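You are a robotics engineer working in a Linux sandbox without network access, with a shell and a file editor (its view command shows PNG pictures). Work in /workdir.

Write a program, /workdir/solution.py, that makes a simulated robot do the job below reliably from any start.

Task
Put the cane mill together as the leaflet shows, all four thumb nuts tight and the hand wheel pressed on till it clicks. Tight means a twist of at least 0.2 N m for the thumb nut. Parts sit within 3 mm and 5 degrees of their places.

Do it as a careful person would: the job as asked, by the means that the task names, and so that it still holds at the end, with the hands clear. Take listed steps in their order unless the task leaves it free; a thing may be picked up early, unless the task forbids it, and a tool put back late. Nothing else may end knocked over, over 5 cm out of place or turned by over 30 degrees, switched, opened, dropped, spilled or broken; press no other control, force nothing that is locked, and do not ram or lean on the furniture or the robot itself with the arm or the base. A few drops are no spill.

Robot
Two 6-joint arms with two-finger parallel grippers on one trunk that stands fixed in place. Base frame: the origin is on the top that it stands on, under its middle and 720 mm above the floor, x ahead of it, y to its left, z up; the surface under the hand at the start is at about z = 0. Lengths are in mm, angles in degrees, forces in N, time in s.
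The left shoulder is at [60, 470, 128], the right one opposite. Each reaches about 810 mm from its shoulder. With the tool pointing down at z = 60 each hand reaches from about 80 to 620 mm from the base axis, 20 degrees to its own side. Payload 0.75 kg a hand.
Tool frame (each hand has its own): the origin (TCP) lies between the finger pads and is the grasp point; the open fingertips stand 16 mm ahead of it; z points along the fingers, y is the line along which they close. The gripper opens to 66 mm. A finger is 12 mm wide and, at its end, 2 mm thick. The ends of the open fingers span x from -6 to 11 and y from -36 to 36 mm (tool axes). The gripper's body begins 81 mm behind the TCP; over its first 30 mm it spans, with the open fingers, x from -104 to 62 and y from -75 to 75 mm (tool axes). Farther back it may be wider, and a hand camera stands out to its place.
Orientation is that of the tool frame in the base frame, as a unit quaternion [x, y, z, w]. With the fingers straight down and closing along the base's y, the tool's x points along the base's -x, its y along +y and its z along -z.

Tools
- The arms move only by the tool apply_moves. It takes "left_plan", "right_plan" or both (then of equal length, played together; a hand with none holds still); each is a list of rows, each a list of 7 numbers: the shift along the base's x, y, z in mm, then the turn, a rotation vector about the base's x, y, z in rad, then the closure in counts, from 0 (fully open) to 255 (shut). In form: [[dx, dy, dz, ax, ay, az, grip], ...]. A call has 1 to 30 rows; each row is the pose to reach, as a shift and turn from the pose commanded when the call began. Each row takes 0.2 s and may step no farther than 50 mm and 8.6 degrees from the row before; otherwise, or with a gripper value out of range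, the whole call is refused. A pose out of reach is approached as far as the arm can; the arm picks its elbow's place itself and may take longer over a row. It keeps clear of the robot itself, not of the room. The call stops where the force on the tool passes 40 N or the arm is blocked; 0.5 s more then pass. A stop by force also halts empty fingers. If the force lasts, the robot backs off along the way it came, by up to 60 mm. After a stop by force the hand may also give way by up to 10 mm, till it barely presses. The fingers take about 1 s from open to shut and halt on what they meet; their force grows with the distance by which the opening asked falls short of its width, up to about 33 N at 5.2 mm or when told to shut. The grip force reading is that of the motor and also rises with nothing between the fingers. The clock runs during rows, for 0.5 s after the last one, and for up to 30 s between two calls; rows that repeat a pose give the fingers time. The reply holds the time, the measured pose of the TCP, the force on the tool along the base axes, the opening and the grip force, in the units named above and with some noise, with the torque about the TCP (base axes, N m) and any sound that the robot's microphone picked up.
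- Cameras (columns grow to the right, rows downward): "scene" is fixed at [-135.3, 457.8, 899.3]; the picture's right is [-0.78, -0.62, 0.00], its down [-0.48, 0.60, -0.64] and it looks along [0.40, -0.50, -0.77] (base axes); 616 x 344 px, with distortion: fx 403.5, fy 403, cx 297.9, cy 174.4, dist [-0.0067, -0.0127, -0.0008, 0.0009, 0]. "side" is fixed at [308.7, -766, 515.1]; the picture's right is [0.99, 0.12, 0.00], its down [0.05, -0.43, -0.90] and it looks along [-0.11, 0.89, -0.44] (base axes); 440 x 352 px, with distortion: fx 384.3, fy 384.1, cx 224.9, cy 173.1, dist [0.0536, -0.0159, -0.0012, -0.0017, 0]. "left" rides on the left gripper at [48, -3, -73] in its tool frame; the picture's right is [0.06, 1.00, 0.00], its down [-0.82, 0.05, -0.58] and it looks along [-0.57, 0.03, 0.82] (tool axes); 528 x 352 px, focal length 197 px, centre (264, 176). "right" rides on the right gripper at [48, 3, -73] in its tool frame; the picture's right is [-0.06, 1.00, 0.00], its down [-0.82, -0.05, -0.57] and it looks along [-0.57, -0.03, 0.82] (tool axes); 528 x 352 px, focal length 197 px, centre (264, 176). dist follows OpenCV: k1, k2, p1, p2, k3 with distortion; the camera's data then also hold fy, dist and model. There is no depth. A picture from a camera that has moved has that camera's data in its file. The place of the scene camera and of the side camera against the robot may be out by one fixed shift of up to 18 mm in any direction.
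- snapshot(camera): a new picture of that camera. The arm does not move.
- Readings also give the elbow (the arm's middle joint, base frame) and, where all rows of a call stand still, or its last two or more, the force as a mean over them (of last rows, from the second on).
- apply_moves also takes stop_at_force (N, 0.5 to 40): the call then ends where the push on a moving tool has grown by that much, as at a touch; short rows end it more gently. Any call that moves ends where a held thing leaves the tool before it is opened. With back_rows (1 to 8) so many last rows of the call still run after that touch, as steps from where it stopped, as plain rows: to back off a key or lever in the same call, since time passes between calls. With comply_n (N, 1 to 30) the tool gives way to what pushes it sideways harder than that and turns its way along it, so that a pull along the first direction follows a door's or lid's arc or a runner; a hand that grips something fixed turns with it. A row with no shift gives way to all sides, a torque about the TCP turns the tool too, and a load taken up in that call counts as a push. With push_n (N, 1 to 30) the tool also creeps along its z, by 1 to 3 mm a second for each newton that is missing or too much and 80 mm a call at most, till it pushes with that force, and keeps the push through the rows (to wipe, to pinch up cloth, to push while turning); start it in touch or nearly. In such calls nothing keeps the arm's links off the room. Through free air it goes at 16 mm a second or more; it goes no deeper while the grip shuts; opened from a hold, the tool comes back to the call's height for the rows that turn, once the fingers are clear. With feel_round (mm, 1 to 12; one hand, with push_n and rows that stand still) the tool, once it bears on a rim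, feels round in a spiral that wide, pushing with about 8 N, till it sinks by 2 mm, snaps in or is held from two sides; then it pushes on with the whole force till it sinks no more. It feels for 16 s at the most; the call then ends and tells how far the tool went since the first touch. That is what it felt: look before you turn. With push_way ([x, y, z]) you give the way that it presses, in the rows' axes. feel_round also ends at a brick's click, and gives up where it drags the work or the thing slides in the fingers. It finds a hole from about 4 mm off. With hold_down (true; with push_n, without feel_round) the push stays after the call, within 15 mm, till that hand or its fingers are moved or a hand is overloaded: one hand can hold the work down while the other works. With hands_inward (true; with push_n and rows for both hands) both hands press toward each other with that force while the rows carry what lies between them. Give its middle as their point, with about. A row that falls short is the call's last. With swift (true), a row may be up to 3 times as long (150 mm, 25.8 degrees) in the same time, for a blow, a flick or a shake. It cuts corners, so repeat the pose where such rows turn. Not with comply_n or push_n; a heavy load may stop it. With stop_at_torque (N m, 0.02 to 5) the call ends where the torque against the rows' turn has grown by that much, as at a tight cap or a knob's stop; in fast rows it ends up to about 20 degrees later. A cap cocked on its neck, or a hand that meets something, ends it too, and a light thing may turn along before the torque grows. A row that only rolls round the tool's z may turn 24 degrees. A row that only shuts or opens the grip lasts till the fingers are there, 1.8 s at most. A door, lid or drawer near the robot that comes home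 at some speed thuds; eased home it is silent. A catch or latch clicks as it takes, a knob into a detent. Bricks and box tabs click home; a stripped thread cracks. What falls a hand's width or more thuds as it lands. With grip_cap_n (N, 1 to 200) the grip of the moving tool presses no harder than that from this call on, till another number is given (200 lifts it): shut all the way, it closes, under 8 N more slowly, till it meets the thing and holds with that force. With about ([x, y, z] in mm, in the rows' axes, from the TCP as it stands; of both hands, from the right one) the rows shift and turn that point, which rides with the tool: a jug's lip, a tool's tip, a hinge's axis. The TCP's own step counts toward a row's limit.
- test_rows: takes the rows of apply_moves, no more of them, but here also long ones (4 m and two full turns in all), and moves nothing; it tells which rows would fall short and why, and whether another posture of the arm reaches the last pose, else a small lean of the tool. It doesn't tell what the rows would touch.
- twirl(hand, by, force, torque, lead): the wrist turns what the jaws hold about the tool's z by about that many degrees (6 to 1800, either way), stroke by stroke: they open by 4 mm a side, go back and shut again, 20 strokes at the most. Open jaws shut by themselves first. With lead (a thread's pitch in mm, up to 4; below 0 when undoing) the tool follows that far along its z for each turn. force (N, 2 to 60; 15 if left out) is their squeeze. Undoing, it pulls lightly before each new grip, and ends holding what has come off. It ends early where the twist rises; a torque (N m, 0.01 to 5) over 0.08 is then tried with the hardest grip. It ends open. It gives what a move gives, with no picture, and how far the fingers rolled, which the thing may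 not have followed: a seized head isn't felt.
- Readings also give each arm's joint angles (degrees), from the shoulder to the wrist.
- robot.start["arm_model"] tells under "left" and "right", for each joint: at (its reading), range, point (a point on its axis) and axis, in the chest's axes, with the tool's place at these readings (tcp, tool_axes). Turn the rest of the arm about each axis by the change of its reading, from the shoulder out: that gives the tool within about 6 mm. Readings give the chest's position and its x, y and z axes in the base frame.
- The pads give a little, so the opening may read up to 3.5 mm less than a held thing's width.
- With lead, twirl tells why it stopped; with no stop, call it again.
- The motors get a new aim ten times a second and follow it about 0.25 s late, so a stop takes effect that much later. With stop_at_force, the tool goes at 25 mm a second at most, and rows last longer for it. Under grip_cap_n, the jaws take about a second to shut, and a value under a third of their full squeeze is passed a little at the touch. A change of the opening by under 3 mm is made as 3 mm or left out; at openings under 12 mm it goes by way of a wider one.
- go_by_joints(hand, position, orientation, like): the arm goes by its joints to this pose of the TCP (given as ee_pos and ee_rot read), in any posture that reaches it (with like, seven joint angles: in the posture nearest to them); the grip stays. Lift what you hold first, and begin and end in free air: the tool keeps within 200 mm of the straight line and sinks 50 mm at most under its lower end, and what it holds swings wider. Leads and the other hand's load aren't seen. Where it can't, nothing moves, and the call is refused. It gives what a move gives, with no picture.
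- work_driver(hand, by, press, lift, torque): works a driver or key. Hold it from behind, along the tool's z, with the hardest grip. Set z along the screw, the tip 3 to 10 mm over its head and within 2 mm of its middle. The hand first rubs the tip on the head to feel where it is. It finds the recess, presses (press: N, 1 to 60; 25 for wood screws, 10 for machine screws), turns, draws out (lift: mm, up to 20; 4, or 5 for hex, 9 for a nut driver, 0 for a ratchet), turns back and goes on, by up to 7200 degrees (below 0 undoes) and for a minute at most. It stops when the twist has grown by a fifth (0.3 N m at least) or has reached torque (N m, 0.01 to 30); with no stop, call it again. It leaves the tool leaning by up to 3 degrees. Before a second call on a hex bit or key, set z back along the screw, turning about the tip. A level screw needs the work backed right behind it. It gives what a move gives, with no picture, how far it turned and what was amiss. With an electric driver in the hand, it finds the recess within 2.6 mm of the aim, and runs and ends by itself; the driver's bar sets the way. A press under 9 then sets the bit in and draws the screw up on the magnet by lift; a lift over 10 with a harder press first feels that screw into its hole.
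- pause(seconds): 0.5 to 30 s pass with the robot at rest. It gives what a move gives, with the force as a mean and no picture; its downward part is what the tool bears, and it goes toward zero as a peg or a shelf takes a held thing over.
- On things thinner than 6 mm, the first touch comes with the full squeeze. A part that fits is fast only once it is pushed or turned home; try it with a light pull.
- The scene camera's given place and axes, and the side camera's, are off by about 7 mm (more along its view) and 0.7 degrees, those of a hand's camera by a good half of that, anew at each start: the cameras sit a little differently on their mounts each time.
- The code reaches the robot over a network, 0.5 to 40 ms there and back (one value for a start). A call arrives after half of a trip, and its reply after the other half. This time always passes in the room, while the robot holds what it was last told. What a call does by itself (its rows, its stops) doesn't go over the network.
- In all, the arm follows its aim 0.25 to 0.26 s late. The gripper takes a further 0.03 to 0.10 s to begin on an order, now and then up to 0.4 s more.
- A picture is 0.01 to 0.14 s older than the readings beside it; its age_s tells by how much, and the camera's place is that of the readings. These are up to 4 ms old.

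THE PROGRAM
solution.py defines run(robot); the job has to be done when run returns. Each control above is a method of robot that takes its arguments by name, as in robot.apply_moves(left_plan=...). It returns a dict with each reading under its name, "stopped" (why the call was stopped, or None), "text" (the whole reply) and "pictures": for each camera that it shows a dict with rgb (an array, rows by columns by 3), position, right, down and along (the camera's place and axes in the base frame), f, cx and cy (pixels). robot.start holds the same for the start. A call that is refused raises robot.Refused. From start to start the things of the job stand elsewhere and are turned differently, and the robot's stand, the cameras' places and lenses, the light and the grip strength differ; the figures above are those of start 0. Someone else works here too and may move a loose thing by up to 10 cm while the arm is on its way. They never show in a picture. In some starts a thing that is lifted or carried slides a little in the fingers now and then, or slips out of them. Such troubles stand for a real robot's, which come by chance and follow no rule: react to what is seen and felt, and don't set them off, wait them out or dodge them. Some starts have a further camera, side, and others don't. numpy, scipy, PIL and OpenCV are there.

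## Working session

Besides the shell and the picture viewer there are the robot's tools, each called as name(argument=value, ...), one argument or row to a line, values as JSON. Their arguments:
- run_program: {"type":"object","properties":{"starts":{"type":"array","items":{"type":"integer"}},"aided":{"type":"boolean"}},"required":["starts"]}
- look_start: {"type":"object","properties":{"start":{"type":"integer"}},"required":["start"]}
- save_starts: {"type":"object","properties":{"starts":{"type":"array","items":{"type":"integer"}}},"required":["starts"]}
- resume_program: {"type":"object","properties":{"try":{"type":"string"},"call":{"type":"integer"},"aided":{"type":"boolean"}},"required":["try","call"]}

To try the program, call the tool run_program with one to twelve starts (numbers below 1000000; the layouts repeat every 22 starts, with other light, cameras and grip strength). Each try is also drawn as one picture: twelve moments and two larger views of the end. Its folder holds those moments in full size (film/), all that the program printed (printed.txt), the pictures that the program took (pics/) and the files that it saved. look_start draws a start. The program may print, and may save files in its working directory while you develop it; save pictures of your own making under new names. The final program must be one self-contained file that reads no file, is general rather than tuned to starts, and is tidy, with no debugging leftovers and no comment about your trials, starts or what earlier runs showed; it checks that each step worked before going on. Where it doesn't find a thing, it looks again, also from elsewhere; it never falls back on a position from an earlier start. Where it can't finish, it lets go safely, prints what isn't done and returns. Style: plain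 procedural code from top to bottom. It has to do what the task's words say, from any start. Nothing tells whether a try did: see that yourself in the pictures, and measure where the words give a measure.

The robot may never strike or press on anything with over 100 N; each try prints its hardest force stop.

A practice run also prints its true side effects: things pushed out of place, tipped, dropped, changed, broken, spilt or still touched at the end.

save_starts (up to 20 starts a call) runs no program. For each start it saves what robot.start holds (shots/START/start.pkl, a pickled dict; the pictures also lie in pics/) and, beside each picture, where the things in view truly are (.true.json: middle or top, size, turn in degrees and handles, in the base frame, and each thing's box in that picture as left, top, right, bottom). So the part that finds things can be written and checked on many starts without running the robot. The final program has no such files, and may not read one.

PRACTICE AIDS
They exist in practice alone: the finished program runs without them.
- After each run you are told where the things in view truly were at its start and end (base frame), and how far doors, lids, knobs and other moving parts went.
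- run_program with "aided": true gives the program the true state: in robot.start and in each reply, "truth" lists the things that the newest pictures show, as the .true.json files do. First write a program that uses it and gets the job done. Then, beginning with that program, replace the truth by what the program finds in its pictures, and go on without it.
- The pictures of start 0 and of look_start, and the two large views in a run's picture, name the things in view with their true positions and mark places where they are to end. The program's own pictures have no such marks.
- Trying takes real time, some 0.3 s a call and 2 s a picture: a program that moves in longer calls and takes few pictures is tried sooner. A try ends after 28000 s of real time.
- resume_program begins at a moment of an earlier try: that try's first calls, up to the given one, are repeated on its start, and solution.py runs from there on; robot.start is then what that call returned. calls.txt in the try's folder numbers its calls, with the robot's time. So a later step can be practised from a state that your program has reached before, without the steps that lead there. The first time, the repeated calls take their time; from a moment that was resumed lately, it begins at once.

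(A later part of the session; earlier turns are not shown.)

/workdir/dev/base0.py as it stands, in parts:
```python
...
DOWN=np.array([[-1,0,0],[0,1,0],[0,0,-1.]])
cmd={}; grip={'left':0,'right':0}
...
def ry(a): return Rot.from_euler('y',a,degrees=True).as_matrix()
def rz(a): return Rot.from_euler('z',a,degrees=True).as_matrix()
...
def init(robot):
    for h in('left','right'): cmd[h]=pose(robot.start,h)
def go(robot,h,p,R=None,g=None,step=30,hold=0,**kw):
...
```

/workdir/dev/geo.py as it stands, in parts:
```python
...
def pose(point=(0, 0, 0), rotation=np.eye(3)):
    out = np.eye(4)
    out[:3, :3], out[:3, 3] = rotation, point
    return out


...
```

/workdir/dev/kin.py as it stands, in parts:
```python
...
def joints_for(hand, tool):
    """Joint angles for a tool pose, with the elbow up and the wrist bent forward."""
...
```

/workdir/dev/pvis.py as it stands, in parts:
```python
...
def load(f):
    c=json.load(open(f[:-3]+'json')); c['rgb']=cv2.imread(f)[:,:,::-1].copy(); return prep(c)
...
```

View /tmp/m.png

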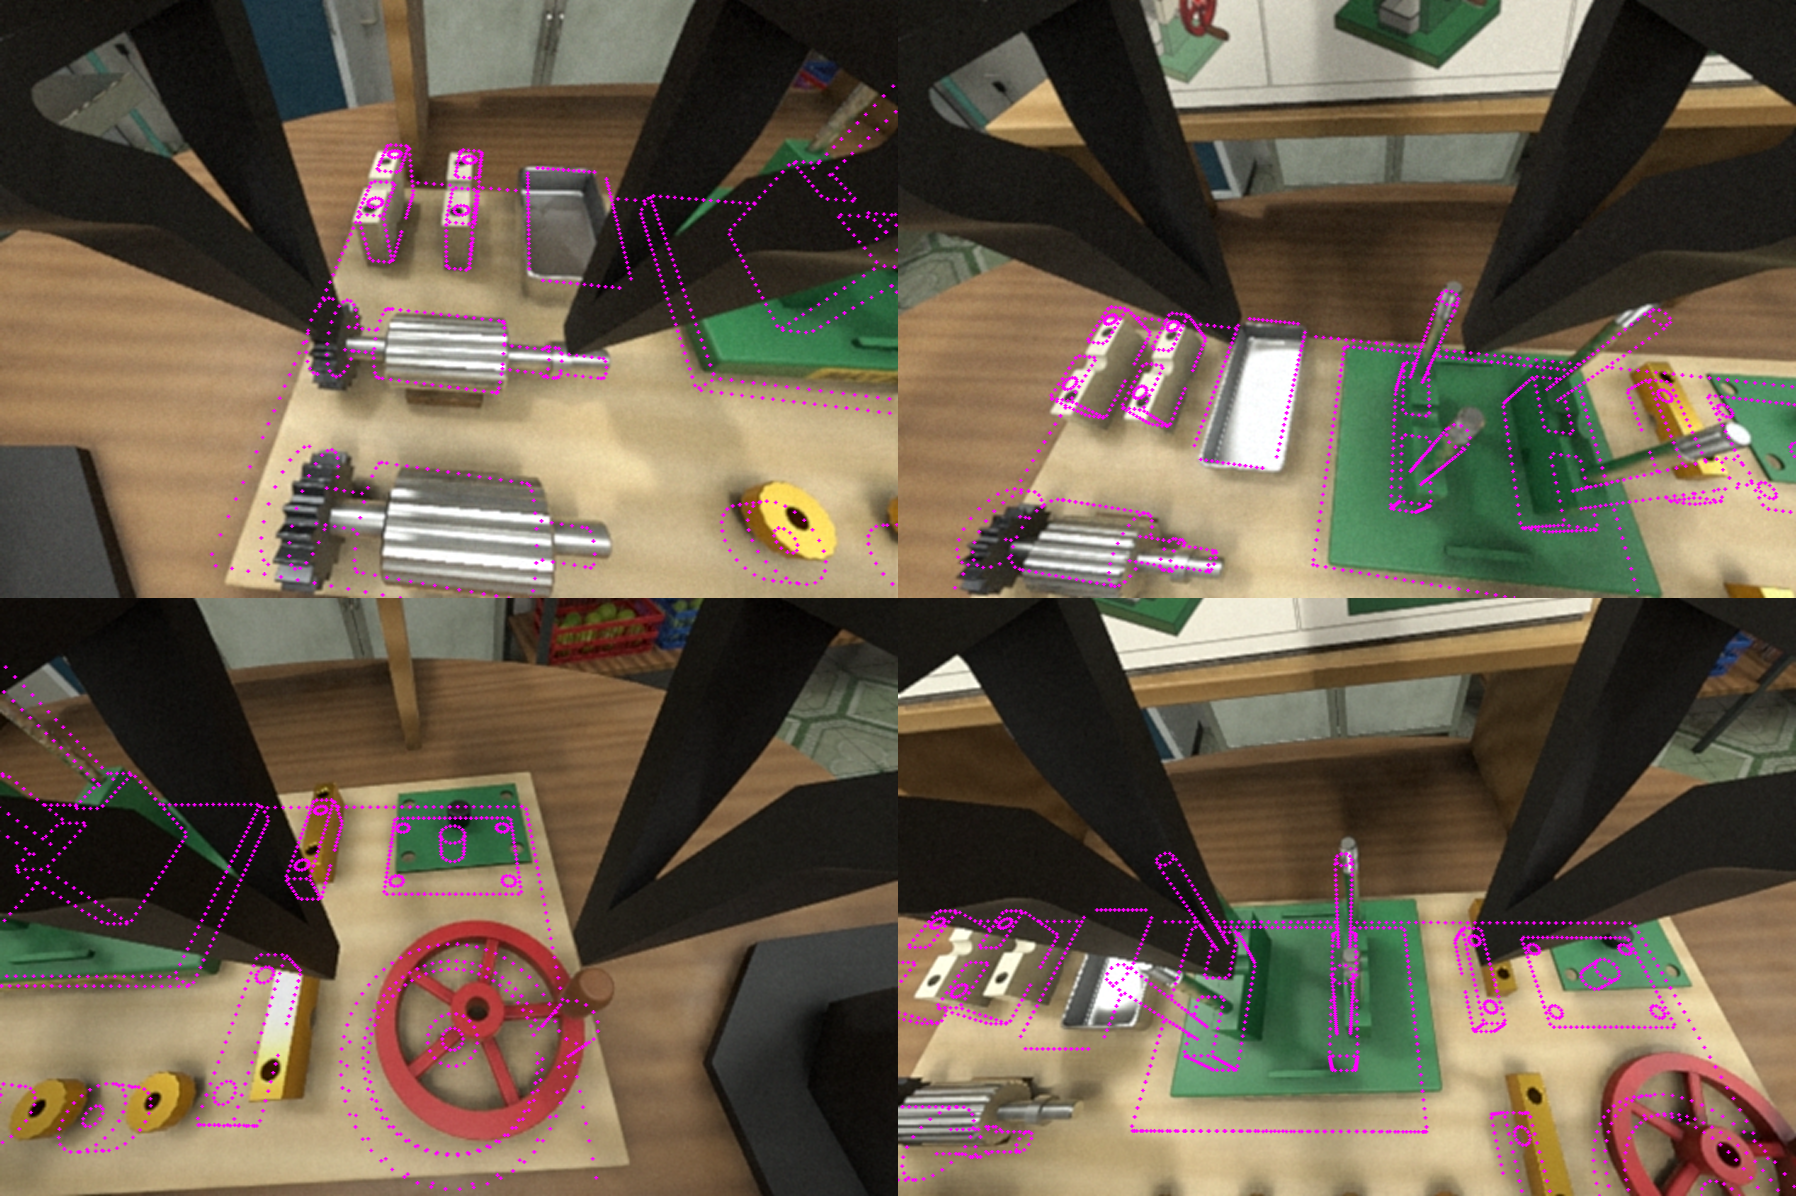

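```bash
cd /workdir; cat > dev/logwrap.py <<'E'
import pickle as _pickle
class _Log:
    def __init__(s,robot):
        s._r=robot; s.start=robot.start; s.Refused=robot.Refused; s._f=open('log.pkl','wb'); _pickle.dump(('start',{},robot.start),s._f)
    def __getattr__(s,name):
        def call(**kw):
            r=getattr(s._r,name)(**kw); _pickle.dump((name,kw,r),s._f); s._f.flush(); return r
        return call
E
cat dev/base0.py dev/logwrap.py > solution.py; cat >> solution.py <<'E'
def run(robot):
    robot=_Log(robot); init(robot)
    def shot(h,x,y,z,psi=0,th=0,up=None):
        R=rz(psi)@ry(-th)@DOWN
        if up:
            go(robot,h,[cmd[h][0][0],cmd[h][0][1],up],None); go(robot,h,[x,y,up],R)
        go(robot,h,[x,y,z],R,hold=1); robot.snapshot(camera=h)
    go(robot,'right',[230,-330,260],DOWN)
    go(robot,'left',[230,330,260],DOWN)
    for a in (0,45,90,0,-45,-90,-135): shot('left',200,230,150,a)
    for s in [(266,170,130,-90,0),(266,160,120,-90,35),(200,160,120,-60,30),(200,140,100,-45,50)]: shot('left',*s)
    shot('left',266,100,215,-90,0,up=215); shot('left',240,60,215); shot('left',210,40,205); shot('left',250,40,205)
    shot('left',300,255,90,0,0,up=215); shot('left',290,300,90,-50,20); shot('left',280,225,90,30,25); shot('left',290,165,90)
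    shot('left',200,235,90); shot('left',140,235,90); shot('left',170,280,95,-90,0); shot('left',180,200,95,60,0); shot('left',160,240,100,0,35); shot('left',160,130,85,-70,10)
    go(robot,'left',[180,250,200],DOWN);go(robot,'left',[230,330,260],DOWN)
    for a in (0,-45,-90,0,45,90,135): shot('right',200,-210,150,a)
    for s in [(266,-180,130,90,0),(266,-170,120,90,35),(200,-170,130,60,30),(200,-140,120,45,45)]: shot('right',*s)
    shot('right',266,-100,215,90,0,up=215); shot('right',210,-45,205); shot('right',250,-45,205)
    for d in [(8,0,0),(0,0,0),(-8,0,0),(0,0,0),(0,10,0),(0,0,0),(0,-10,0),(0,0,0),(0,0,20),(0,0,0)]: shot('right',240+d[0],-50+d[1],205+d[2])
    shot('right',280,-260,75,0,0,up=215); shot('right',270,-250,75,30,30); shot('right',280,-180,75,-50,15); shot('right',150,-250,110,0,0,up=120)
    shot('right',150,-220,110,-70,0); shot('right',170,-240,115,0,35); shot('right',170,-130,75,0,0,up=120); shot('right',160,-110,70,70,15); shot('right',170,-140,80,100,30)
E
```

```text
(no output)
```

run_program(
  starts=[0],
)

```text
start 0: the program ran to its end; ended at 126 s after 132 calls; force stops 2, the hardest at 46 N; side effects: none; picture: runs/006_start0/film.png
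truly, at the start (base frame, mm): cane mill frame middle [266.0, -3.0, 93.0], turned -94.0 degrees; short roller middle [127.0, 234.0, 35.0], turned -4.0 degrees; long roller middle [201.0, 227.0, 35.0], turned -4.0 degrees; juice pan middle [307.0, 155.0, 24.0], turned -94.0 degrees; nylon block middle [321.0, 284.0, 33.0], turned -94.0 degrees; brass saddle middle [286.0, -157.0, 24.0], turned -94.0 degrees; nylon block middle [317.0, 229.0, 33.0], turned -94.0 degrees; brass saddle middle [152.0, -148.0, 24.0], turned -94.0 degrees; mill cover middle [283.0, -260.0, 23.0], turned -94.0 degrees; thumb nut middle [131.0, 96.0, 20.0], turned -94.0 degrees; thumb nut middle [127.0, 36.0, 20.0], turned -94.0 degrees; thumb nut middle [123.0, -24.0, 20.0], turned -94.0 degrees; thumb nut middle [119.0, -84.0, 20.0], turned -94.0 degrees; hand wheel middle [140.0, -252.0, 41.0], turned -94.0 degrees; cane mill leaflet middle [497.0, 23.0, 333.0], turned -88.0 degrees; cane mill board middle [222.0, 0.0, 12.0], turned -94.0 degrees
truly, at the end (base frame, mm): cane mill frame middle [272.0, -104.0, 93.0], turned -56.0 degrees; short roller middle [127.0, 233.0, 35.0], turned -4.0 degrees; long roller middle [201.0, 226.0, 35.0], turned -4.0 degrees; juice pan middle [307.0, 154.0, 24.0], turned -94.0 degrees; nylon block middle [320.0, 284.0, 33.0], turned -94.0 degrees; brass saddle middle [332.0, -246.0, 24.0], turned -52.0 degrees; nylon block middle [317.0, 229.0, 33.0], turned -94.0 degrees; brass saddle middle [142.0, -164.0, 24.0], turned -133.0 degrees; mill cover middle [319.0, -324.0, 23.0], turned -80.0 degrees; thumb nut middle [131.0, 96.0, 20.0], turned -94.0 degrees; thumb nut middle [127.0, 36.0, 20.0], turned -94.0 degrees; thumb nut middle [123.0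, -24.0, 20.0], turned -94.0 degrees; thumb nut middle [119.0, -84.0, 20.0], turned -94.0 degrees; hand wheel middle [140.0, -252.0, 41.0], turned -94.0 degrees; cane mill board middle [222.0, 0.0, 12.0], turned -94.0 degrees; cane mill leaflet middle [497.0, 19.0, 333.0], turned -87.0 degrees
4, 0.3] stopped None clock 99.1 [] 0.22
right cmd [240. -60. 205.] err [ -3.5  -8.4 -96.2] [1.7 3.7 2.8] F [3.5, 9.6, 0.2] stopped None clock 100.0 [] 0.23
right cmd [240. -50. 205.] err [ -1.5 -12.  -92.2] [1.9 3.4 3. ] F [-2.9, -8.7, -0.7] stopped None clock 100.9 [] 0.21
right cmd [240. -50. 225.] err [ -2.1 -12.1 -99.9] [1.1 4.  3. ] F [0.2, -0.4, -3.9] stopped None clock 101.9 [] 0.2
right cmd [240. -50. 205.] err [ -0.7  -9.  -89.4] [2.6 3.3 2.8] F [2.5, 2.8, 1.9] stopped None clock 102.8 [] 0.22
right cmd [240. -50. 215.] err [ -2.7 -13.  -97.9] [1.4 3.9 2.9] F [-1.0, -3.2, -2.6] stopped None clock 103.5 [] 0.18
right cmd [ 280. -260.  215.] err [ -9.9   6.3 -89.6] [3.8 4.5 4.2] F [3.3, 16.6, -4.8] stopped None clock 105.6 [] 1.71
right cmd [ 280. -260.   75.] err [-7.7  9.4 32.1] [6.4 2.4 4.8] F [-1.7, -1.3, 1.7] stopped stopped in row 4 (right hand): the force on the tool passed its limit at 46 N (the readings are from after the stop); the commanded pose is now the measured one clock 106.8 [] 0.84
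right cmd [ 270. -250.   75.] err [-4.1  8.4 33.5] [1.4 3.9 7. ] F [4.2, 4.6, 0.3] stopped None clock 108.7 [] 0.94
right cmd [ 280. -180.   75.] err [-11.1   0.9  27.6] [ 2.  -1.6  7.9] F [-8.5, -14.6, -1.7] stopped None clock 111.6 [] 1.1
right cmd [ 280. -180.  120.] err [-7.7  6.9 24.1] [ 2.6 -1.9  6.5] F [-1.3, -0.7, -3.9] stopped None clock 112.5 [] 0.48
right cmd [ 150. -250.  120.] err [-3.2 10.7 34.2] [6.3 1.3 4. ] F [3.7, 4.6, 1.5] stopped None clock 114.4 [] 0.4
right cmd [ 150. -250.  110.] err [-5.1  9.  36.5] [6.4 1.4 4.6] F [0.2, 2.1, 2.7] stopped None clock 115.3 [] 0.21
right cmd [ 150. -220.  110.] err [-4.1  4.4 31.6] [ 2.4 -5.3  4.9] F [-0.1, -5.0, -1.7] stopped None clock 117.8 [] 0.51
right cmd [ 170. -240.  115.] err [-21.5  22.8  27.3] [ 22.6  25.2 -54. ] F [-0.3, -4.0, -2.5] stopped None clock 118.8 [] 0.3
right cmd [ 170. -240.  120.] err [-21.6  23.2  24.8] [ 22.6  25.  -53.9] F [-0.6, -5.0, -2.9] stopped None clock 119.5 [] 0.19
right cmd [ 170. -130.  120.] err [-23.5  25.5  23.7] [-12.1  24.4 -57. ] F [-4.5, -5.1, -1.8] stopped None clock 121.0 [] 0.32
right cmd [ 170. -130.   75.] err [-22.7  29.6  28.3] [-11.6  24.7 -57.2] F [0.2, 1.1, 3.2] stopped None clock 122.1 [] 0.25
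right cmd [ 160. -110.   70.] err [-23.6  24.5  24.4] [-23.9  12.2 -58.2] F [-2.0, -7.6, -0.7] stopped None clock 124.6 [] 1.14
right cmd [ 170. -140.   80.] err [-23.   28.6  21.8] [-29.7  13.7 -54.9] F [1.4, 6.4, -1.3] stopped None clock 126.3 [] 0.36
```

```bash
cd /workdir; ls runs/006_start0; grep cmd runs/006_start0/printed.txt | sed 's/stopped None//; s/\[\].*//' | cut -c1-150 | sed -n '1,52p'
```

```text
calls.txt
film
film.png
log.pkl
pics
printed.txt
solution.py
right cmd [ 230. -330.  260.] err [0.3 2.5 7.6] [ 0.8 -0.1  0. ] F [2.1, 2.9, 3.1]  clock 2.8 
left cmd [230. 330. 260.] err [1.4 0.5 3.9] [ 0.3 -0.5  0. ] F [3.2, -1.8, 2.3]  clock 4.7 
left cmd [200. 230. 150.] err [1.2 0.3 6.3] [ 0.1 -0.7  0.1] F [0.9, 0.8, 2.9]  clock 6.6 
left cmd [200. 230. 150.] err [0.  2.5 3. ] [ 1.3 -0.6  0.2] F [0.5, 2.3, -0.7]  clock 8.6 
left cmd [200. 230. 150.] err [-2.   3.2  2.1] [ 2.   0.2 -0.5] F [-1.5, 4.1, -1.5]  clock 10.5 
left cmd [200. 230. 150.] err [-0.9 -0.2  1.5] [ 0.6 -0.5  0.1] F [1.7, -3.9, 1.8]  clock 13.6 
left cmd [200. 230. 150.] err [-0.5  0.7  2.2] [ 0.1 -0.   0.4] F [1.2, -3.8, 1.4]  clock 15.5 
left cmd [200. 230. 150.] err [-0.9  1.2  2.2] [-0.1  0.7  0.3] F [-0.1, -1.0, -0.5]  clock 17.4 
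left cmd [200. 230. 150.] err [-1.8  2.7  2.2] [0.2 1.3 0.4] F [-3.1, 2.4, -0.9]  clock 19.4 
left cmd [266. 170. 130.] err [-3.9  3.2  0. ] [-0.   1.  -0.6] F [-3.3, 5.2, -0.9]  clock 21.3 
left cmd [266. 160. 120.] err [-1.7  0.2 -1.3] [ 0.3  1.3 -0.6] F [3.4, -4.9, 0.2]  clock 23.1 
left cmd [200. 160. 120.] err [ 0.9  1.3 -0.1] [0.2 0.1 0.1] F [3.9, -4.7, -0.7]  clock 24.6 
left cmd [200. 140. 100.] err [ 1.7 10.2 11.3] [ 5.   4.1 -5. ] F [1.2, -1.2, 2.9]  clock 25.7 
left cmd [200. 140. 215.] err [ 0.7  9.9 -2.3] [ 6.3  4.4 -4.9] F [0.9, -1.2, -3.1]  clock 27.1 
left cmd [266. 100. 215.] err [-2.4  8.1  4.5] [ 6.8  4.5 -3.8] F [-4.8, 6.8, -3.6]  clock 29.4 
left cmd [266. 100. 215.] err [-2.2  8.   4.8] [ 7.1  4.6 -3.8] F [-4.6, 6.5, -3.3]  clock 30.3 
left cmd [240.  60. 215.] err [ 2.9  5.7 -1.7] [-2.2  7.1 -4. ] F [4.9, -8.5, 2.6]  clock 33.4 
left cmd [210.  40. 205.] err [2.5 7.9 8. ] [-3.   6.5 -4.2] F [-0.2, 2.4, 0.6]  clock 34.5 
left cmd [250.  40. 205.] err [-1.   8.3  4.3] [-2.6  6.7 -3.9] F [-3.9, 7.8, -3.9]  clock 35.6 
left cmd [250.  40. 215.] err [-0.6  8.   3.6] [-2.8  6.8 -4.2] F [-5.2, 7.5, -4.8]  clock 36.4 
left cmd [300. 255. 215.] err [1.5 6.7 5.6] [-3.1  7.1 -4. ] F [4.3, -4.0, 2.1]  clock 38.5 
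left cmd [300. 255.  90.] err [ 5.   4.8 23.1] [-4.7  4.4 -3.8] F [-5.5, 3.1, 19.3]  clock 40.2 
left cmd [290. 300.  90.] err [-1.   5.8  8.2] [ 3.8  6.5 -5.4] F [3.6, -4.2, -0.1]  clock 42.3 
left cmd [280. 225.  90.] err [-2.3 12.4  6.5] [-3.9  5.2 -5.2] F [-1.4, 5.2, -0.3]  clock 45.2 
left cmd [290. 165.  90.] err [-7.7 23.1  6.8] [-1.4  0.   2.3] F [1.6, -3.7, 2.2] stopped stopped in row 6 (left hand): the force on the tool passed 
left cmd [200. 235.  90.] err [-3.9 22.3  8.2] [-1.3 -0.2  3. ] F [4.0, -4.6, 0.0]  clock 48.3 
left cmd [140. 235.  90.] err [-2.9 25.2  9.2] [-1.5 -0.5  3. ] F [2.8, -4.3, -0.2]  clock 49.4 
left cmd [170. 280.  95.] err [-7.5 24.1 11.7] [-0.3  2.6  2.8] F [0.9, -3.4, 0.0]  clock 52.6 
left cmd [180. 200.  95.] err [-5.9 27.8  8.3] [ 0.4 -1.8  2.9] F [-0.4, 4.9, -1.7]  clock 57.1 
left cmd [160. 240. 100.] err [ 7.9 -1.6  6.1] [-14.   18.4  39.8] F [2.8, -5.4, -1.0]  clock 58.4 
left cmd [160. 130.  85.] err [5.9 4.1 4. ] [19.7  2.9 42.8] F [-5.5, 15.3, 4.0]  clock 61.1 
left cmd [180. 250. 200.] err [ 8.1 -5.2  4.5] [11.3 18.1 39.6] F [2.8, -4.9, -0.1]  clock 63.4 
left cmd [230. 330. 260.] err [ 6.6 -4.8  3.8] [11.8 19.3 40.3] F [1.1, -1.4, -3.9]  clock 64.7 
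right cmd [ 200. -210.  150.] err [-1.8 -2.6  8.5] [ 1.1 -0.6  0.1] F [0.6, -0.2, 2.4]  clock 66.6 
right cmd [ 200. -210.  150.] err [-3.2 -2.5  3.8] [-0.5 -1.   0.1] F [-1.6, -4.8, -1.7]  clock 68.5 
right cmd [ 200. -210.  150.] err [-3.5 -2.9  3.2] [-1.8 -0.8  0.5] F [-1.6, -5.7, -3.3]  clock 70.5 
right cmd [ 200. -210.  150.] err [-2.5  0.8  3.8] [ 0.2 -0.1 -0.5] F [1.8, 4.3, 0.5]  clock 73.6 
right cmd [ 200. -210.  150.] err [-3.5 -1.2  3.9] [ 0.2  0.8 -0.2] F [-1.9, -1.4, -1.7]  clock 75.5 
right cmd [ 200. -210.  150.] err [-4.8 -3.1  4.3] [-0.5  1.8 -0.2] F [-2.3, -4.6, -2.4]  clock 77.4 
right cmd [ 200. -210.  150.] err [-3.4 -3.2  3.5] [-1.6  1.9 -0.4] F [-2.0, -5.1, -2.2]  clock 79.3 
right cmd [ 266. -180.  130.] err [-5.8 -3.2  3.1] [-0.6  1.9  0.8] F [-3.9, -5.5, -0.9]  clock 81.3 
right cmd [ 266. -170.  120.] err [-2.7  1.2  2. ] [-0.5  2.1  0.9] F [4.1, 5.1, 0.5]  clock 83.0 
right cmd [ 200. -170.  130.] err [-0.5 -0.2  2.1] [0.2 1.3 0.8] F [3.9, 4.2, -0.3]  clock 84.5 
right cmd [ 200. -140.  120.] err [-1.4 -7.3  9.3] [-2.3  2.3  4.1] F [1.7, 0.9, 3.0]  clock 85.6 
right cmd [ 200. -140.  215.] err [ -1.6  -7.3 -85.9] [-2.2  2.4  4.2] F [-0.7, -0.7, 0.7]  clock 86.3 
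right cmd [ 266. -100.  215.] err [ -6.  -10.8 -91.3] [-3.7  4.2  2.4] F [-3.9, -6.5, -1.4]  clock 88.4 
right cmd [ 266. -100.  215.] err [ -5.1 -10.5 -91. ] [-3.9  4.2  2.6] F [-4.7, -6.3, -2.6]  clock 89.3 
right cmd [210. -45. 205.] err [ -1.  -11.  -91.8] [2.2 3.4 2.9] F [-2.3, -5.8, -0.9]  clock 92.5 
right cmd [250. -45. 205.] err [ -3.1 -11.3 -91.6] [2.2 3.4 2.6] F [-4.8, -7.3, -2.1]  clock 93.6 
right cmd [248. -50. 205.] err [ -2.   -7.8 -94.2] [1.8 3.7 2.8] F [3.7, 7.9, 1.0]  clock 94.5 
right cmd [240. -50. 205.] err [  0.4  -8.8 -96.3] [1.8 3.7 3. ] F [4.2, 7.4, -0.4]  clock 95.4 
right cmd [232. -50. 205.] err [  0.8  -9.9 -96.4] [1.7 3.7 3. ] F [3.3, 9.0, 0.5]  clock 96.3 
```

```bash
cd /workdir; cat > dev/rlog.py <<'E'
import pickle
def rlog(run):
    out=[]
    with open(f'{run}/log.pkl','rb') as f:
        while True:
            try: out.append(pickle.load(f))
            except Exception: return out
E
python3 - <<'E'
import sys; sys.path.insert(0,'dev')
from rlog import *
L=rlog('runs/006_start0')
std=set(L[1][2].keys())
for i,(n,kw,r) in enumerate(L[1:],1):
    ex=[l for l in r['text'].split('\n') if not any(l.startswith(k) for k in ('clock','left_','right_','chest','left joints allow','right joints allow','taken'))]
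    if ex: print(i,r.get('clock'),ex,[k for k in r if k not in std and 'allow' not in k],r['stopped'])
print([k for k in L[4][2]], L[4][0]); print(L[3][2]['text'])
E
```

```text
23 25.7 ["left hand out of reach, approached as far as the arm can: row 3 (row 3: the arm would meet the robot's body; short by 3.0 mm and 3.0 degrees)"] ['left hand out of reach, approached as far as the arm can'] None
43 46.8 ['stops so far: 1, the hardest at 40 N', 'stopped in row 6 (left hand): the force on the tool passed its limit at 40 N (the readings are from after the stop); the commanded pose is now the measured one'] ['stops so far', 'stopped in row 6 (left hand)'] stopped in row 6 (left hand): the force on the tool passed its limit at 40 N (the readings are from after the stop); the commanded pose is now the measured one
45 48.3 ['stops so far: 1, the hardest at 40 N'] ['stops so far'] None
47 49.4 ['stops so far: 1, the hardest at 40 N'] ['stops so far'] None
49 52.6 ['stops so far: 1, the hardest at 40 N'] ['stops so far'] None
51 57.1 ['stops so far: 1, the hardest at 40 N'] ['stops so far'] None
53 58.4 ["left hand out of reach, approached as far as the arm can: row 4 (row 4: the arm would meet the robot's body; short by 4.0 mm and 6.0 degrees)", 'stops so far: 1, the hardest at 40 N'] ['left hand out of reach, approached as far as the arm can', 'stops so far'] None
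55 61.1 ['stops so far: 1, the hardest at 40 N'] ['stops so far'] None
57 63.4 ['stops so far: 1, the hardest at 40 N'] ['stops so far'] None
58 64.7 ['stops so far: 1, the hardest at 40 N'] ['stops so far'] None
59 66.6 ['stops so far: 1, the hardest at 40 N'] ['stops so far'] None
61 68.5 ['stops so far: 1, the hardest at 40 N'] ['stops so far'] None
63 70.5 ['stops so far: 1, the hardest at 40 N'] ['stops so far'] None
65 73.6 ['stops so far: 1, the hardest at 40 N'] ['stops so far'] None
67 75.5 ['stops so far: 1, the hardest at 40 N'] ['stops so far'] None
69 77.4 ['stops so far: 1, the hardest at 40 N'] ['stops so far'] None
71 79.3 ['stops so far: 1, the hardest at 40 N'] ['stops so far'] None
73 81.3 ['stops so far: 1, the hardest at 40 N'] ['stops so far'] None
75 83.0 ['stops so far: 1, the hardest at 40 N'] ['stops so far'] None
77 84.5 ['stops so far: 1, the hardest at 40 N'] ['stops so far'] None
79 85.6 ["right hand out of reach, approached as far as the arm can: row 3 (row 3: the arm would meet the robot's body; short by 7.0 mm and 5.0 degrees)", 'stops so far: 1, the hardest at 40 N'] ['right hand out of reach, approached as far as the arm can', 'stops so far'] None
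81 86.3 ["right hand out of reach, approached as far as the arm can: row 1 (row 1: the arm would meet the robot's body; short by 23.0 mm and 0.0 degrees)", 'stops so far: 1, the hardest at 40 N'] ['right hand out of reach, approached as far as the arm can', 'stops so far'] None
82 88.4 ['stops so far: 1, the hardest at 40 N'] ['stops so far'] None
83 89.3 ['stops so far: 1, the hardest at 40 N'] ['left_mean force', 'right_mean force', 'stops so far'] None
85 92.5 ['stops so far: 1, the hardest at 40 N'] ['stops so far'] None
87 93.6 ['stops so far: 1, the hardest at 40 N'] ['stops so far'] None
89 94.5 ['stops so far: 1, the hardest at 40 N'] ['stops so far'] None
91 95.4 ['stops so far: 1, the hardest at 40 N'] ['stops so far'] None
93 96.3 ['stops so far: 1, the hardest at 40 N'] ['stops so far'] None
95 97.3 ['stops so far: 1, the hardest at 40 N'] ['stops so far'] None
97 98.2 ['stops so far: 1, the hardest at 40 N'] ['stops so far'] None
99 99.1 ['stops so far: 1, the hardest at 40 N'] ['stops so far'] None
101 100.0 ['stops so far: 1, the hardest at 40 N'] ['stops so far'] None
103 100.9 ['stops so far: 1, the hardest at 40 N'] ['stops so far'] None
105 101.9 ['stops so far: 1, the hardest at 40 N'] ['stops so far'] None
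107 102.8 ['stops so far: 1, the hardest at 40 N'] ['stops so far'] None
109 103.5 ['stops so far: 1, the hardest at 40 N'] ['stops so far'] None
110 105.6 ['stops so far: 1, the hardest at 40 N'] ['stops so far'] None
111 106.8 ['stops so far: 2, the hardest at 46 N', 'stopped in row 4 (right hand): the force on the tool passed its limit at 46 N (the readings are from after the stop); the commanded pose is now the measured one'] ['stops so far', 'stopped in row 4 (right hand)'] stopped in row 4 (right hand): the force on the tool passed its limit at 46 N (the readings are from after the stop); the commanded pose is now the measured one
113 108.7 ['stops so far: 2, the hardest at 46 N'] ['stops so far'] None
115 111.6 ['stops so far: 2, the hardest at 46 N'] ['stops so far'] None
117 112.5 ['stops so far: 2, the hardest at 46 N'] ['stops so far'] None
118 114.4 ['stops so far: 2, the hardest at 46 N'] ['stops so far'] None
119 115.3 ['stops so far: 2, the hardest at 46 N'] ['stops so far'] None
121 117.8 ['stops so far: 2, the hardest at 46 N'] ['stops so far'] None
123 118.8 ["right hand out of reach, approached as far as the arm can: row 2 (row 2: the arm would meet the robot's body; short by 3.0 mm and 7.0 degrees)", 'stops so far: 2, the hardest at 46 N'] ['right hand out of reach, approached as far as the arm can', 'stops so far'] None
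125 119.5 ['stops so far: 2, the hardest at 46 N'] ['stops so far'] None
126 121.0 ['stops so far: 2, the hardest at 46 N'] ['stops so far'] None
127 122.1 ['stops so far: 2, the hardest at 46 N'] ['stops so far'] None
129 124.6 ['stops so far: 2, the hardest at 46 N'] ['stops so far'] None
131 126.3 ['stops so far: 2, the hardest at 46 N'] ['stops so far'] None
['stopped', 'text', 'taken', 'pictures'] snapshot
clock: 6.6
left_ee_pos: [201.2, 230.3, 156.3]
left_ee_rot: [-0.001, 1.0, 0.001, 0.006]
left_wrist_force: [0.9, 0.8, 2.9]
left_moment: [0.06, 0.1, -0.06]
left_gripper_width: 65.9
left_finger_force: 0.1
left_joint angles: [60.0, -13.6, 0.0, 118.5, -0.6, 74.8, 60.2]
left_elbow: [53.9, 481.0, 433.9]
right_ee_pos: [228.4, -328.9, 266.8]
right_ee_rot: [0.0, 1.0, 0.008, 0.001]
right_wrist_force: [3.3, 2.5, 4.5]
right_moment: [-0.05, 0.08, 0.0]
right_gripper_width: 65.9
right_finger_force: 0.1
right_joint angles: [39.4, -26.2, 0.0, 108.0, 0.6, 97.7, 39.4]
right_elbow: [-1.1, -519.9, 423.0]
left joints allow a turn about the tool's z of: [230.0, -110.0]
chest position: [-0.0, -0.1, 128.1]
chest axes: [[1.0, 0.0, 0.0], [0.0, 1.0, 0.0], [0.0, 0.0, 1.0]]
```

```bash
cd /workdir; python3 - <<'E'
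import sys; sys.path.insert(0,'dev')
from rlog import *; from kin import *
np.set_printoptions(suppress=True,precision=1,linewidth=150)
L=rlog('runs/006_start0')
for i,h in [(23,'left'),(53,'left'),(79,'right'),(81,'right'),(123,'right'),(21,'left'),(77,'right'),(19,'left')]:
    r=L[i][2]; T=pose(r[h+'_ee_pos'],Rotation.from_quat(r[h+'_ee_rot']).as_matrix())
    q=joints_for(h,T); print(i,r[h+'_joint angles'],np.degrees(q),'wrist',T[:3,3]-200*T[:3,2],r[h+'_elbow'])
L2=rlog('runs/006_start0'); print(L2[83][2]['right_mean force'])
E
grep -A9 "cmd \[130" runs/004_start0/printed.txt | head -2 | cut -c1-100
```

```text
23 [76.3, -15.1, 0.0, 141.3, -54.1, 22.4, 71.3] [-76.2 -15.2 141.3  54.1  22.3 -71.4] wrist [112.6 255.1 256.4] [55.0, 490.0, 432.9]
53 [76.6, -14.2, 0.0, 130.8, -16.3, 64.9, 126.0] [ -76.5  -14.2  130.8   16.3   65.  -126. ] wrist [118.8 224.5 299.5] [55.8, 485.0, 433.1]
79 [76.7, -16.8, 0.0, 137.6, -42.2, 27.1, 60.3] [ 76.9 -16.8 137.7 -42.6  27.2  60.8] wrist [ 111.6 -248.2  278.4] [53.1, -499.0, 431.8]
81 [76.7, -16.7, 0.0, 137.7, -42.1, 27.1, 60.3] [ 76.8 -16.8 137.7 -42.3  27.   60.5] wrist [ 111.8 -248.4  278.4] [53.1, -499.0, 431.8]
123 [76.3, -16.9, 0.0, 124.8, -8.1, 69.0, 136.9] [ 76.3 -16.8 124.8  -8.1  69.1 136.9] wrist [ 120.5 -221.7  340.3] [53.0, -499.1, 432.2]
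21 [67.7, -15.8, 0.0, 133.5, -7.1, 33.0, 12.7] [-67.8 -15.9 133.6   7.3  32.9 -13. ] wrist [150.9 247.2 293.4] [50.8, 493.2, 432.9]
77 [65.9, -18.8, 0.0, 133.5, -2.4, 35.8, 7.0] [ 65.9 -18.8 133.5  -2.5  35.8   7.1] wrist [ 154.6 -258.2  306. ] [44.0, -506.9, 430.9]
19 [43.1, -6.2, 0.0, 126.1, 39.3, 43.0, -72.4] [-43.1  -6.2 126.1 -39.4  43.   72.5] wrist [269.3 274.1 283. ] [79.9, 452.0, 433.2]
[-4.68, -6.74, -1.9]
left cmd [130.  80. 100.] err [22.1 18.1  2.9] [ 0.8 -0.7  0. ] F [-1.6, 5.0, -1.0] stopped None clo
left cmd [130.  80. 215.] err [23.1 16.7 -7.6] [ 1.8 -0.5  0.3] F [0.4, -1.1, -3.2] stopped None clo
```

```bash
cd /workdir; cat dev/base0.py dev/logwrap.py > solution.py; cat >> solution.py <<'E'
def run(robot):
    robot=_Log(robot); init(robot)
    go(robot,'right',[230,-330,260],DOWN)
    go(robot,'left',[230,330,260],DOWN)
    def test(h,p,R):
        p0,R0=cmd[h]
        r=robot.test_rows(**{h+'_plan':[list(np.array(p)-p0)+list(Rot.from_matrix(R@R0.T).as_rotvec())+[0]]})
        print(h,p,r['text'][:330].replace('\n',' | '))
        return r
    r=test('left',[200,30,40],DOWN); print(r)
    for x in (160,140,115,90,60): test('left',[x,30,30],DOWN)
    for x in (120,100,80): test('left',[x,230,40],DOWN)
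    test('right',[115,-30,30],DOWN)
    test('right',[115,-30,30],ry(20)@DOWN)
    test('right',[95,0,30],ry(25)@DOWN)
    go(robot,'left',[190,130,120],DOWN)
    r=robot.go_by_joints(hand='left',position=[115,60,120],orientation=[0,1,0,0]); print(r['text'])
    robot.snapshot(camera='scene')
    cmd['left']=pose(r,'left')
    r=go(robot,'left',[115,60,80]); print(r['text'])
    r=go(robot,'left',[115,60,200]);
    r=go(robot,'left',[200,100,220]); print(r['text'])
E
```

```text
(no output)
```

run_program(
  starts=[0],
)

```text
start 0: the program crashed; ended at 7 s after 16 calls; force stops 0; side effects: none; picture: runs/007_start0/film.png
truly, at the start (base frame, mm): cane mill frame middle [266.0, -3.0, 93.0], turned -94.0 degrees; short roller middle [127.0, 234.0, 35.0], turned -4.0 degrees; long roller middle [201.0, 227.0, 35.0], turned -4.0 degrees; juice pan middle [307.0, 155.0, 24.0], turned -94.0 degrees; nylon block middle [321.0, 284.0, 33.0], turned -94.0 degrees; brass saddle middle [286.0, -157.0, 24.0], turned -94.0 degrees; nylon block middle [317.0, 229.0, 33.0], turned -94.0 degrees; brass saddle middle [152.0, -148.0, 24.0], turned -94.0 degrees; mill cover middle [283.0, -260.0, 23.0], turned -94.0 degrees; thumb nut middle [131.0, 96.0, 20.0], turned -94.0 degrees; thumb nut middle [127.0, 36.0, 20.0], turned -94.0 degrees; thumb nut middle [123.0, -24.0, 20.0], turned -94.0 degrees; thumb nut middle [119.0, -84.0, 20.0], turned -94.0 degrees; hand wheel middle [140.0, -252.0, 41.0], turned -94.0 degrees; cane mill leaflet middle [497.0, 23.0, 333.0], turned -88.0 degrees; cane mill board middle [222.0, 0.0, 12.0], turned -94.0 degrees
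truly, at the end (base frame, mm): cane mill frame middle [266.0, -3.0, 93.0], turned -94.0 degrees; short roller middle [127.0, 234.0, 35.0], turned -4.0 degrees; long roller middle [201.0, 227.0, 35.0], turned -4.0 degrees; juice pan middle [307.0, 155.0, 24.0], turned -94.0 degrees; nylon block middle [321.0, 284.0, 33.0], turned -94.0 degrees; brass saddle middle [286.0, -157.0, 24.0], turned -94.0 degrees; nylon block middle [317.0, 229.0, 33.0], turned -94.0 degrees; brass saddle middle [152.0, -148.0, 24.0], turned -94.0 degrees; mill cover middle [283.0, -260.0, 23.0], turned -94.0 degrees; thumb nut middle [131.0, 96.0, 20.0], turned -94.0 degrees; thumb nut middle [127.0, 36.0, 20.0], turned -94.0 degrees; thumb nut middle [123.0, -24.0, 20.0], turned -94.0 degrees; thumb nut middle [119.0, -84.0, 20.0], turned -94.0 degrees; hand wheel middle [140.0, -252.0, 41.0], turned -94.0 degrees; cane mill board middle [222.0, 0.0, 12.0], turned -94.0 degrees; cane mill leaflet middle [497.0, 23.0, 333.0], turned -88.0 degrees
s; no clear posture reaches the last pose from here; it does with the tool turned by [0.0, 15.0, 0.0] degrees about the base axes)
left [90, 30, 30] left hand would fall short: row 1 (row 1: the arm would meet the robot's body; short by 154.0 mm and 0.0 degrees; no clear posture reaches the last pose from here; it does with the tool turned by [-21.0, 21.0, -1.0] degrees about the base axes)
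left [60, 30, 30] left hand would fall short: row 1 (row 1: the arm would meet the robot's body; short by 190.0 mm and 0.0 degrees; no clear posture reaches the last pose from here)
left [120, 230, 40] left hand would fall short: row 1 (row 1: the arm would meet the robot's body; short by 7.0 mm and 0.0 degrees; another posture of the arm reaches the last pose)
left [100, 230, 40] left hand would fall short: row 1 (row 1: the arm would meet the robot's body; short by 42.0 mm and 0.0 degrees; no clear posture reaches the last pose from here; it does with the tool turned by [-11.0, 11.0, 0.0] degrees about the base axes)
left [80, 230, 40] left hand would fall short: row 1 (row 1: the arm would meet the robot's body; short by 71.0 mm and 0.0 degrees; no clear posture reaches the last pose from here; it does with the tool turned by [-11.0, 11.0, 0.0] degrees about the base axes)
right [115, -30, 30] right hand would fall short: row 1 (row 1: the arm would meet the robot's body; short by 114.0 mm and 0.0 degrees; no clear posture reaches the last pose from here; it does with the tool turned by [0.0, 15.0, 0.0] degrees about the base axes)
right [115, -30, 30] every row is in reach
right [95, 0, 30] every row is in reach
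left cmd [190. 130. 120.] err [-0.2  4.1  2.6] [ 0.9 -0.5 -0.1] F [-1.5, 5.9, -0.7] stopped None clock 7.0 [] 0.58
Traceback (most recent call last):
  File "solution.py", line 60, in run
    r=robot.go_by_joints(hand='left',position=[115,60,120],orientation=[0,1,0,0]); print(r['text'])
  File "solution.py", line 42, in call
    r=getattr(s._r,name)(**kw); _pickle.dump((name,kw,r),s._f); s._f.flush(); return r
Refused: it found no way there; nothing moved
```

```bash
cd /workdir; cat runs/007_start0/printed.txt | grep -v -E "^(right_|chest|left_(moment|gripper|finger|wrist|ee_rot))" | cut -c1-420
```

```text
right cmd [ 230. -330.  260.] err [0.  2.6 7.7] [ 0.8 -0.1 -0.1] F [2.1, 2.9, 3.2] stopped None clock 2.8 [] 0.69
left cmd [230. 330. 260.] err [1.5 0.5 4. ] [ 0.1 -0.3 -0.1] F [3.2, -1.8, 2.4] stopped None clock 4.7 [] 0.48
left [200, 30, 40] every row is in reach
{'stopped': None, 'text': 'every row is in reach', 'every row is in reach': '', 'pictures': {}}
left [160, 30, 30] left hand would fall short: row 1 (row 1: the arm would meet the robot's body; short by 18.0 mm and 0.0 degrees; no clear posture reaches the last pose from here; it does with the tool turned by [-15.0, 0.0, 0.0] degrees about the base axes)
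left [140, 30, 30] left hand would fall short: row 1 (row 1: the arm would meet the robot's body; short by 70.0 mm and 0.0 degrees; no clear posture reaches the last pose from here; it does with the tool turned by [-11.0, 11.0, 0.0] degrees about the base axes)
left [115, 30, 30] left hand would fall short: row 1 (row 1: the arm would meet the robot's body; short by 119.0 mm and 0.0 degrees; no clear posture reaches the last pose from here; it does with the tool turned by [0.0, 15.0, 0.0] degrees about the base axes)
left [90, 30, 30] left hand would fall short: row 1 (row 1: the arm would meet the robot's body; short by 154.0 mm and 0.0 degrees; no clear posture reaches the last pose from here; it does with the tool turned by [-21.0, 21.0, -1.0] degrees about the base axes)
left [60, 30, 30] left hand would fall short: row 1 (row 1: the arm would meet the robot's body; short by 190.0 mm and 0.0 degrees; no clear posture reaches the last pose from here)
left [120, 230, 40] left hand would fall short: row 1 (row 1: the arm would meet the robot's body; short by 7.0 mm and 0.0 degrees; another posture of the arm reaches the last pose)
left [100, 230, 40] left hand would fall short: row 1 (row 1: the arm would meet the robot's body; short by 42.0 mm and 0.0 degrees; no clear posture reaches the last pose from here; it does with the tool turned by [-11.0, 11.0, 0.0] degrees about the base axes)
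left [80, 230, 40] left hand would fall short: row 1 (row 1: the arm would meet the robot's body; short by 71.0 mm and 0.0 degrees; no clear posture reaches the last pose from here; it does with the tool turned by [-11.0, 11.0, 0.0] degrees about the base axes)
right [115, -30, 30] right hand would fall short: row 1 (row 1: the arm would meet the robot's body; short by 114.0 mm and 0.0 degrees; no clear posture reaches the last pose from here; it does with the tool turned by [0.0, 15.0, 0.0] degrees about the base axes)
right [115, -30, 30] every row is in reach
right [95, 0, 30] every row is in reach
left cmd [190. 130. 120.] err [-0.2  4.1  2.6] [ 0.9 -0.5 -0.1] F [-1.5, 5.9, -0.7] stopped None clock 7.0 [] 0.58
Traceback (most recent call last):
  File "solution.py", line 60, in run
    r=robot.go_by_joints(hand='left',position=[115,60,120],orientation=[0,1,0,0]); print(r['text'])
  File "solution.py", line 42, in call
    r=getattr(s._r,name)(**kw); _pickle.dump((name,kw,r),s._f); s._f.flush(); return r
Refused: it found no way there; nothing moved
```

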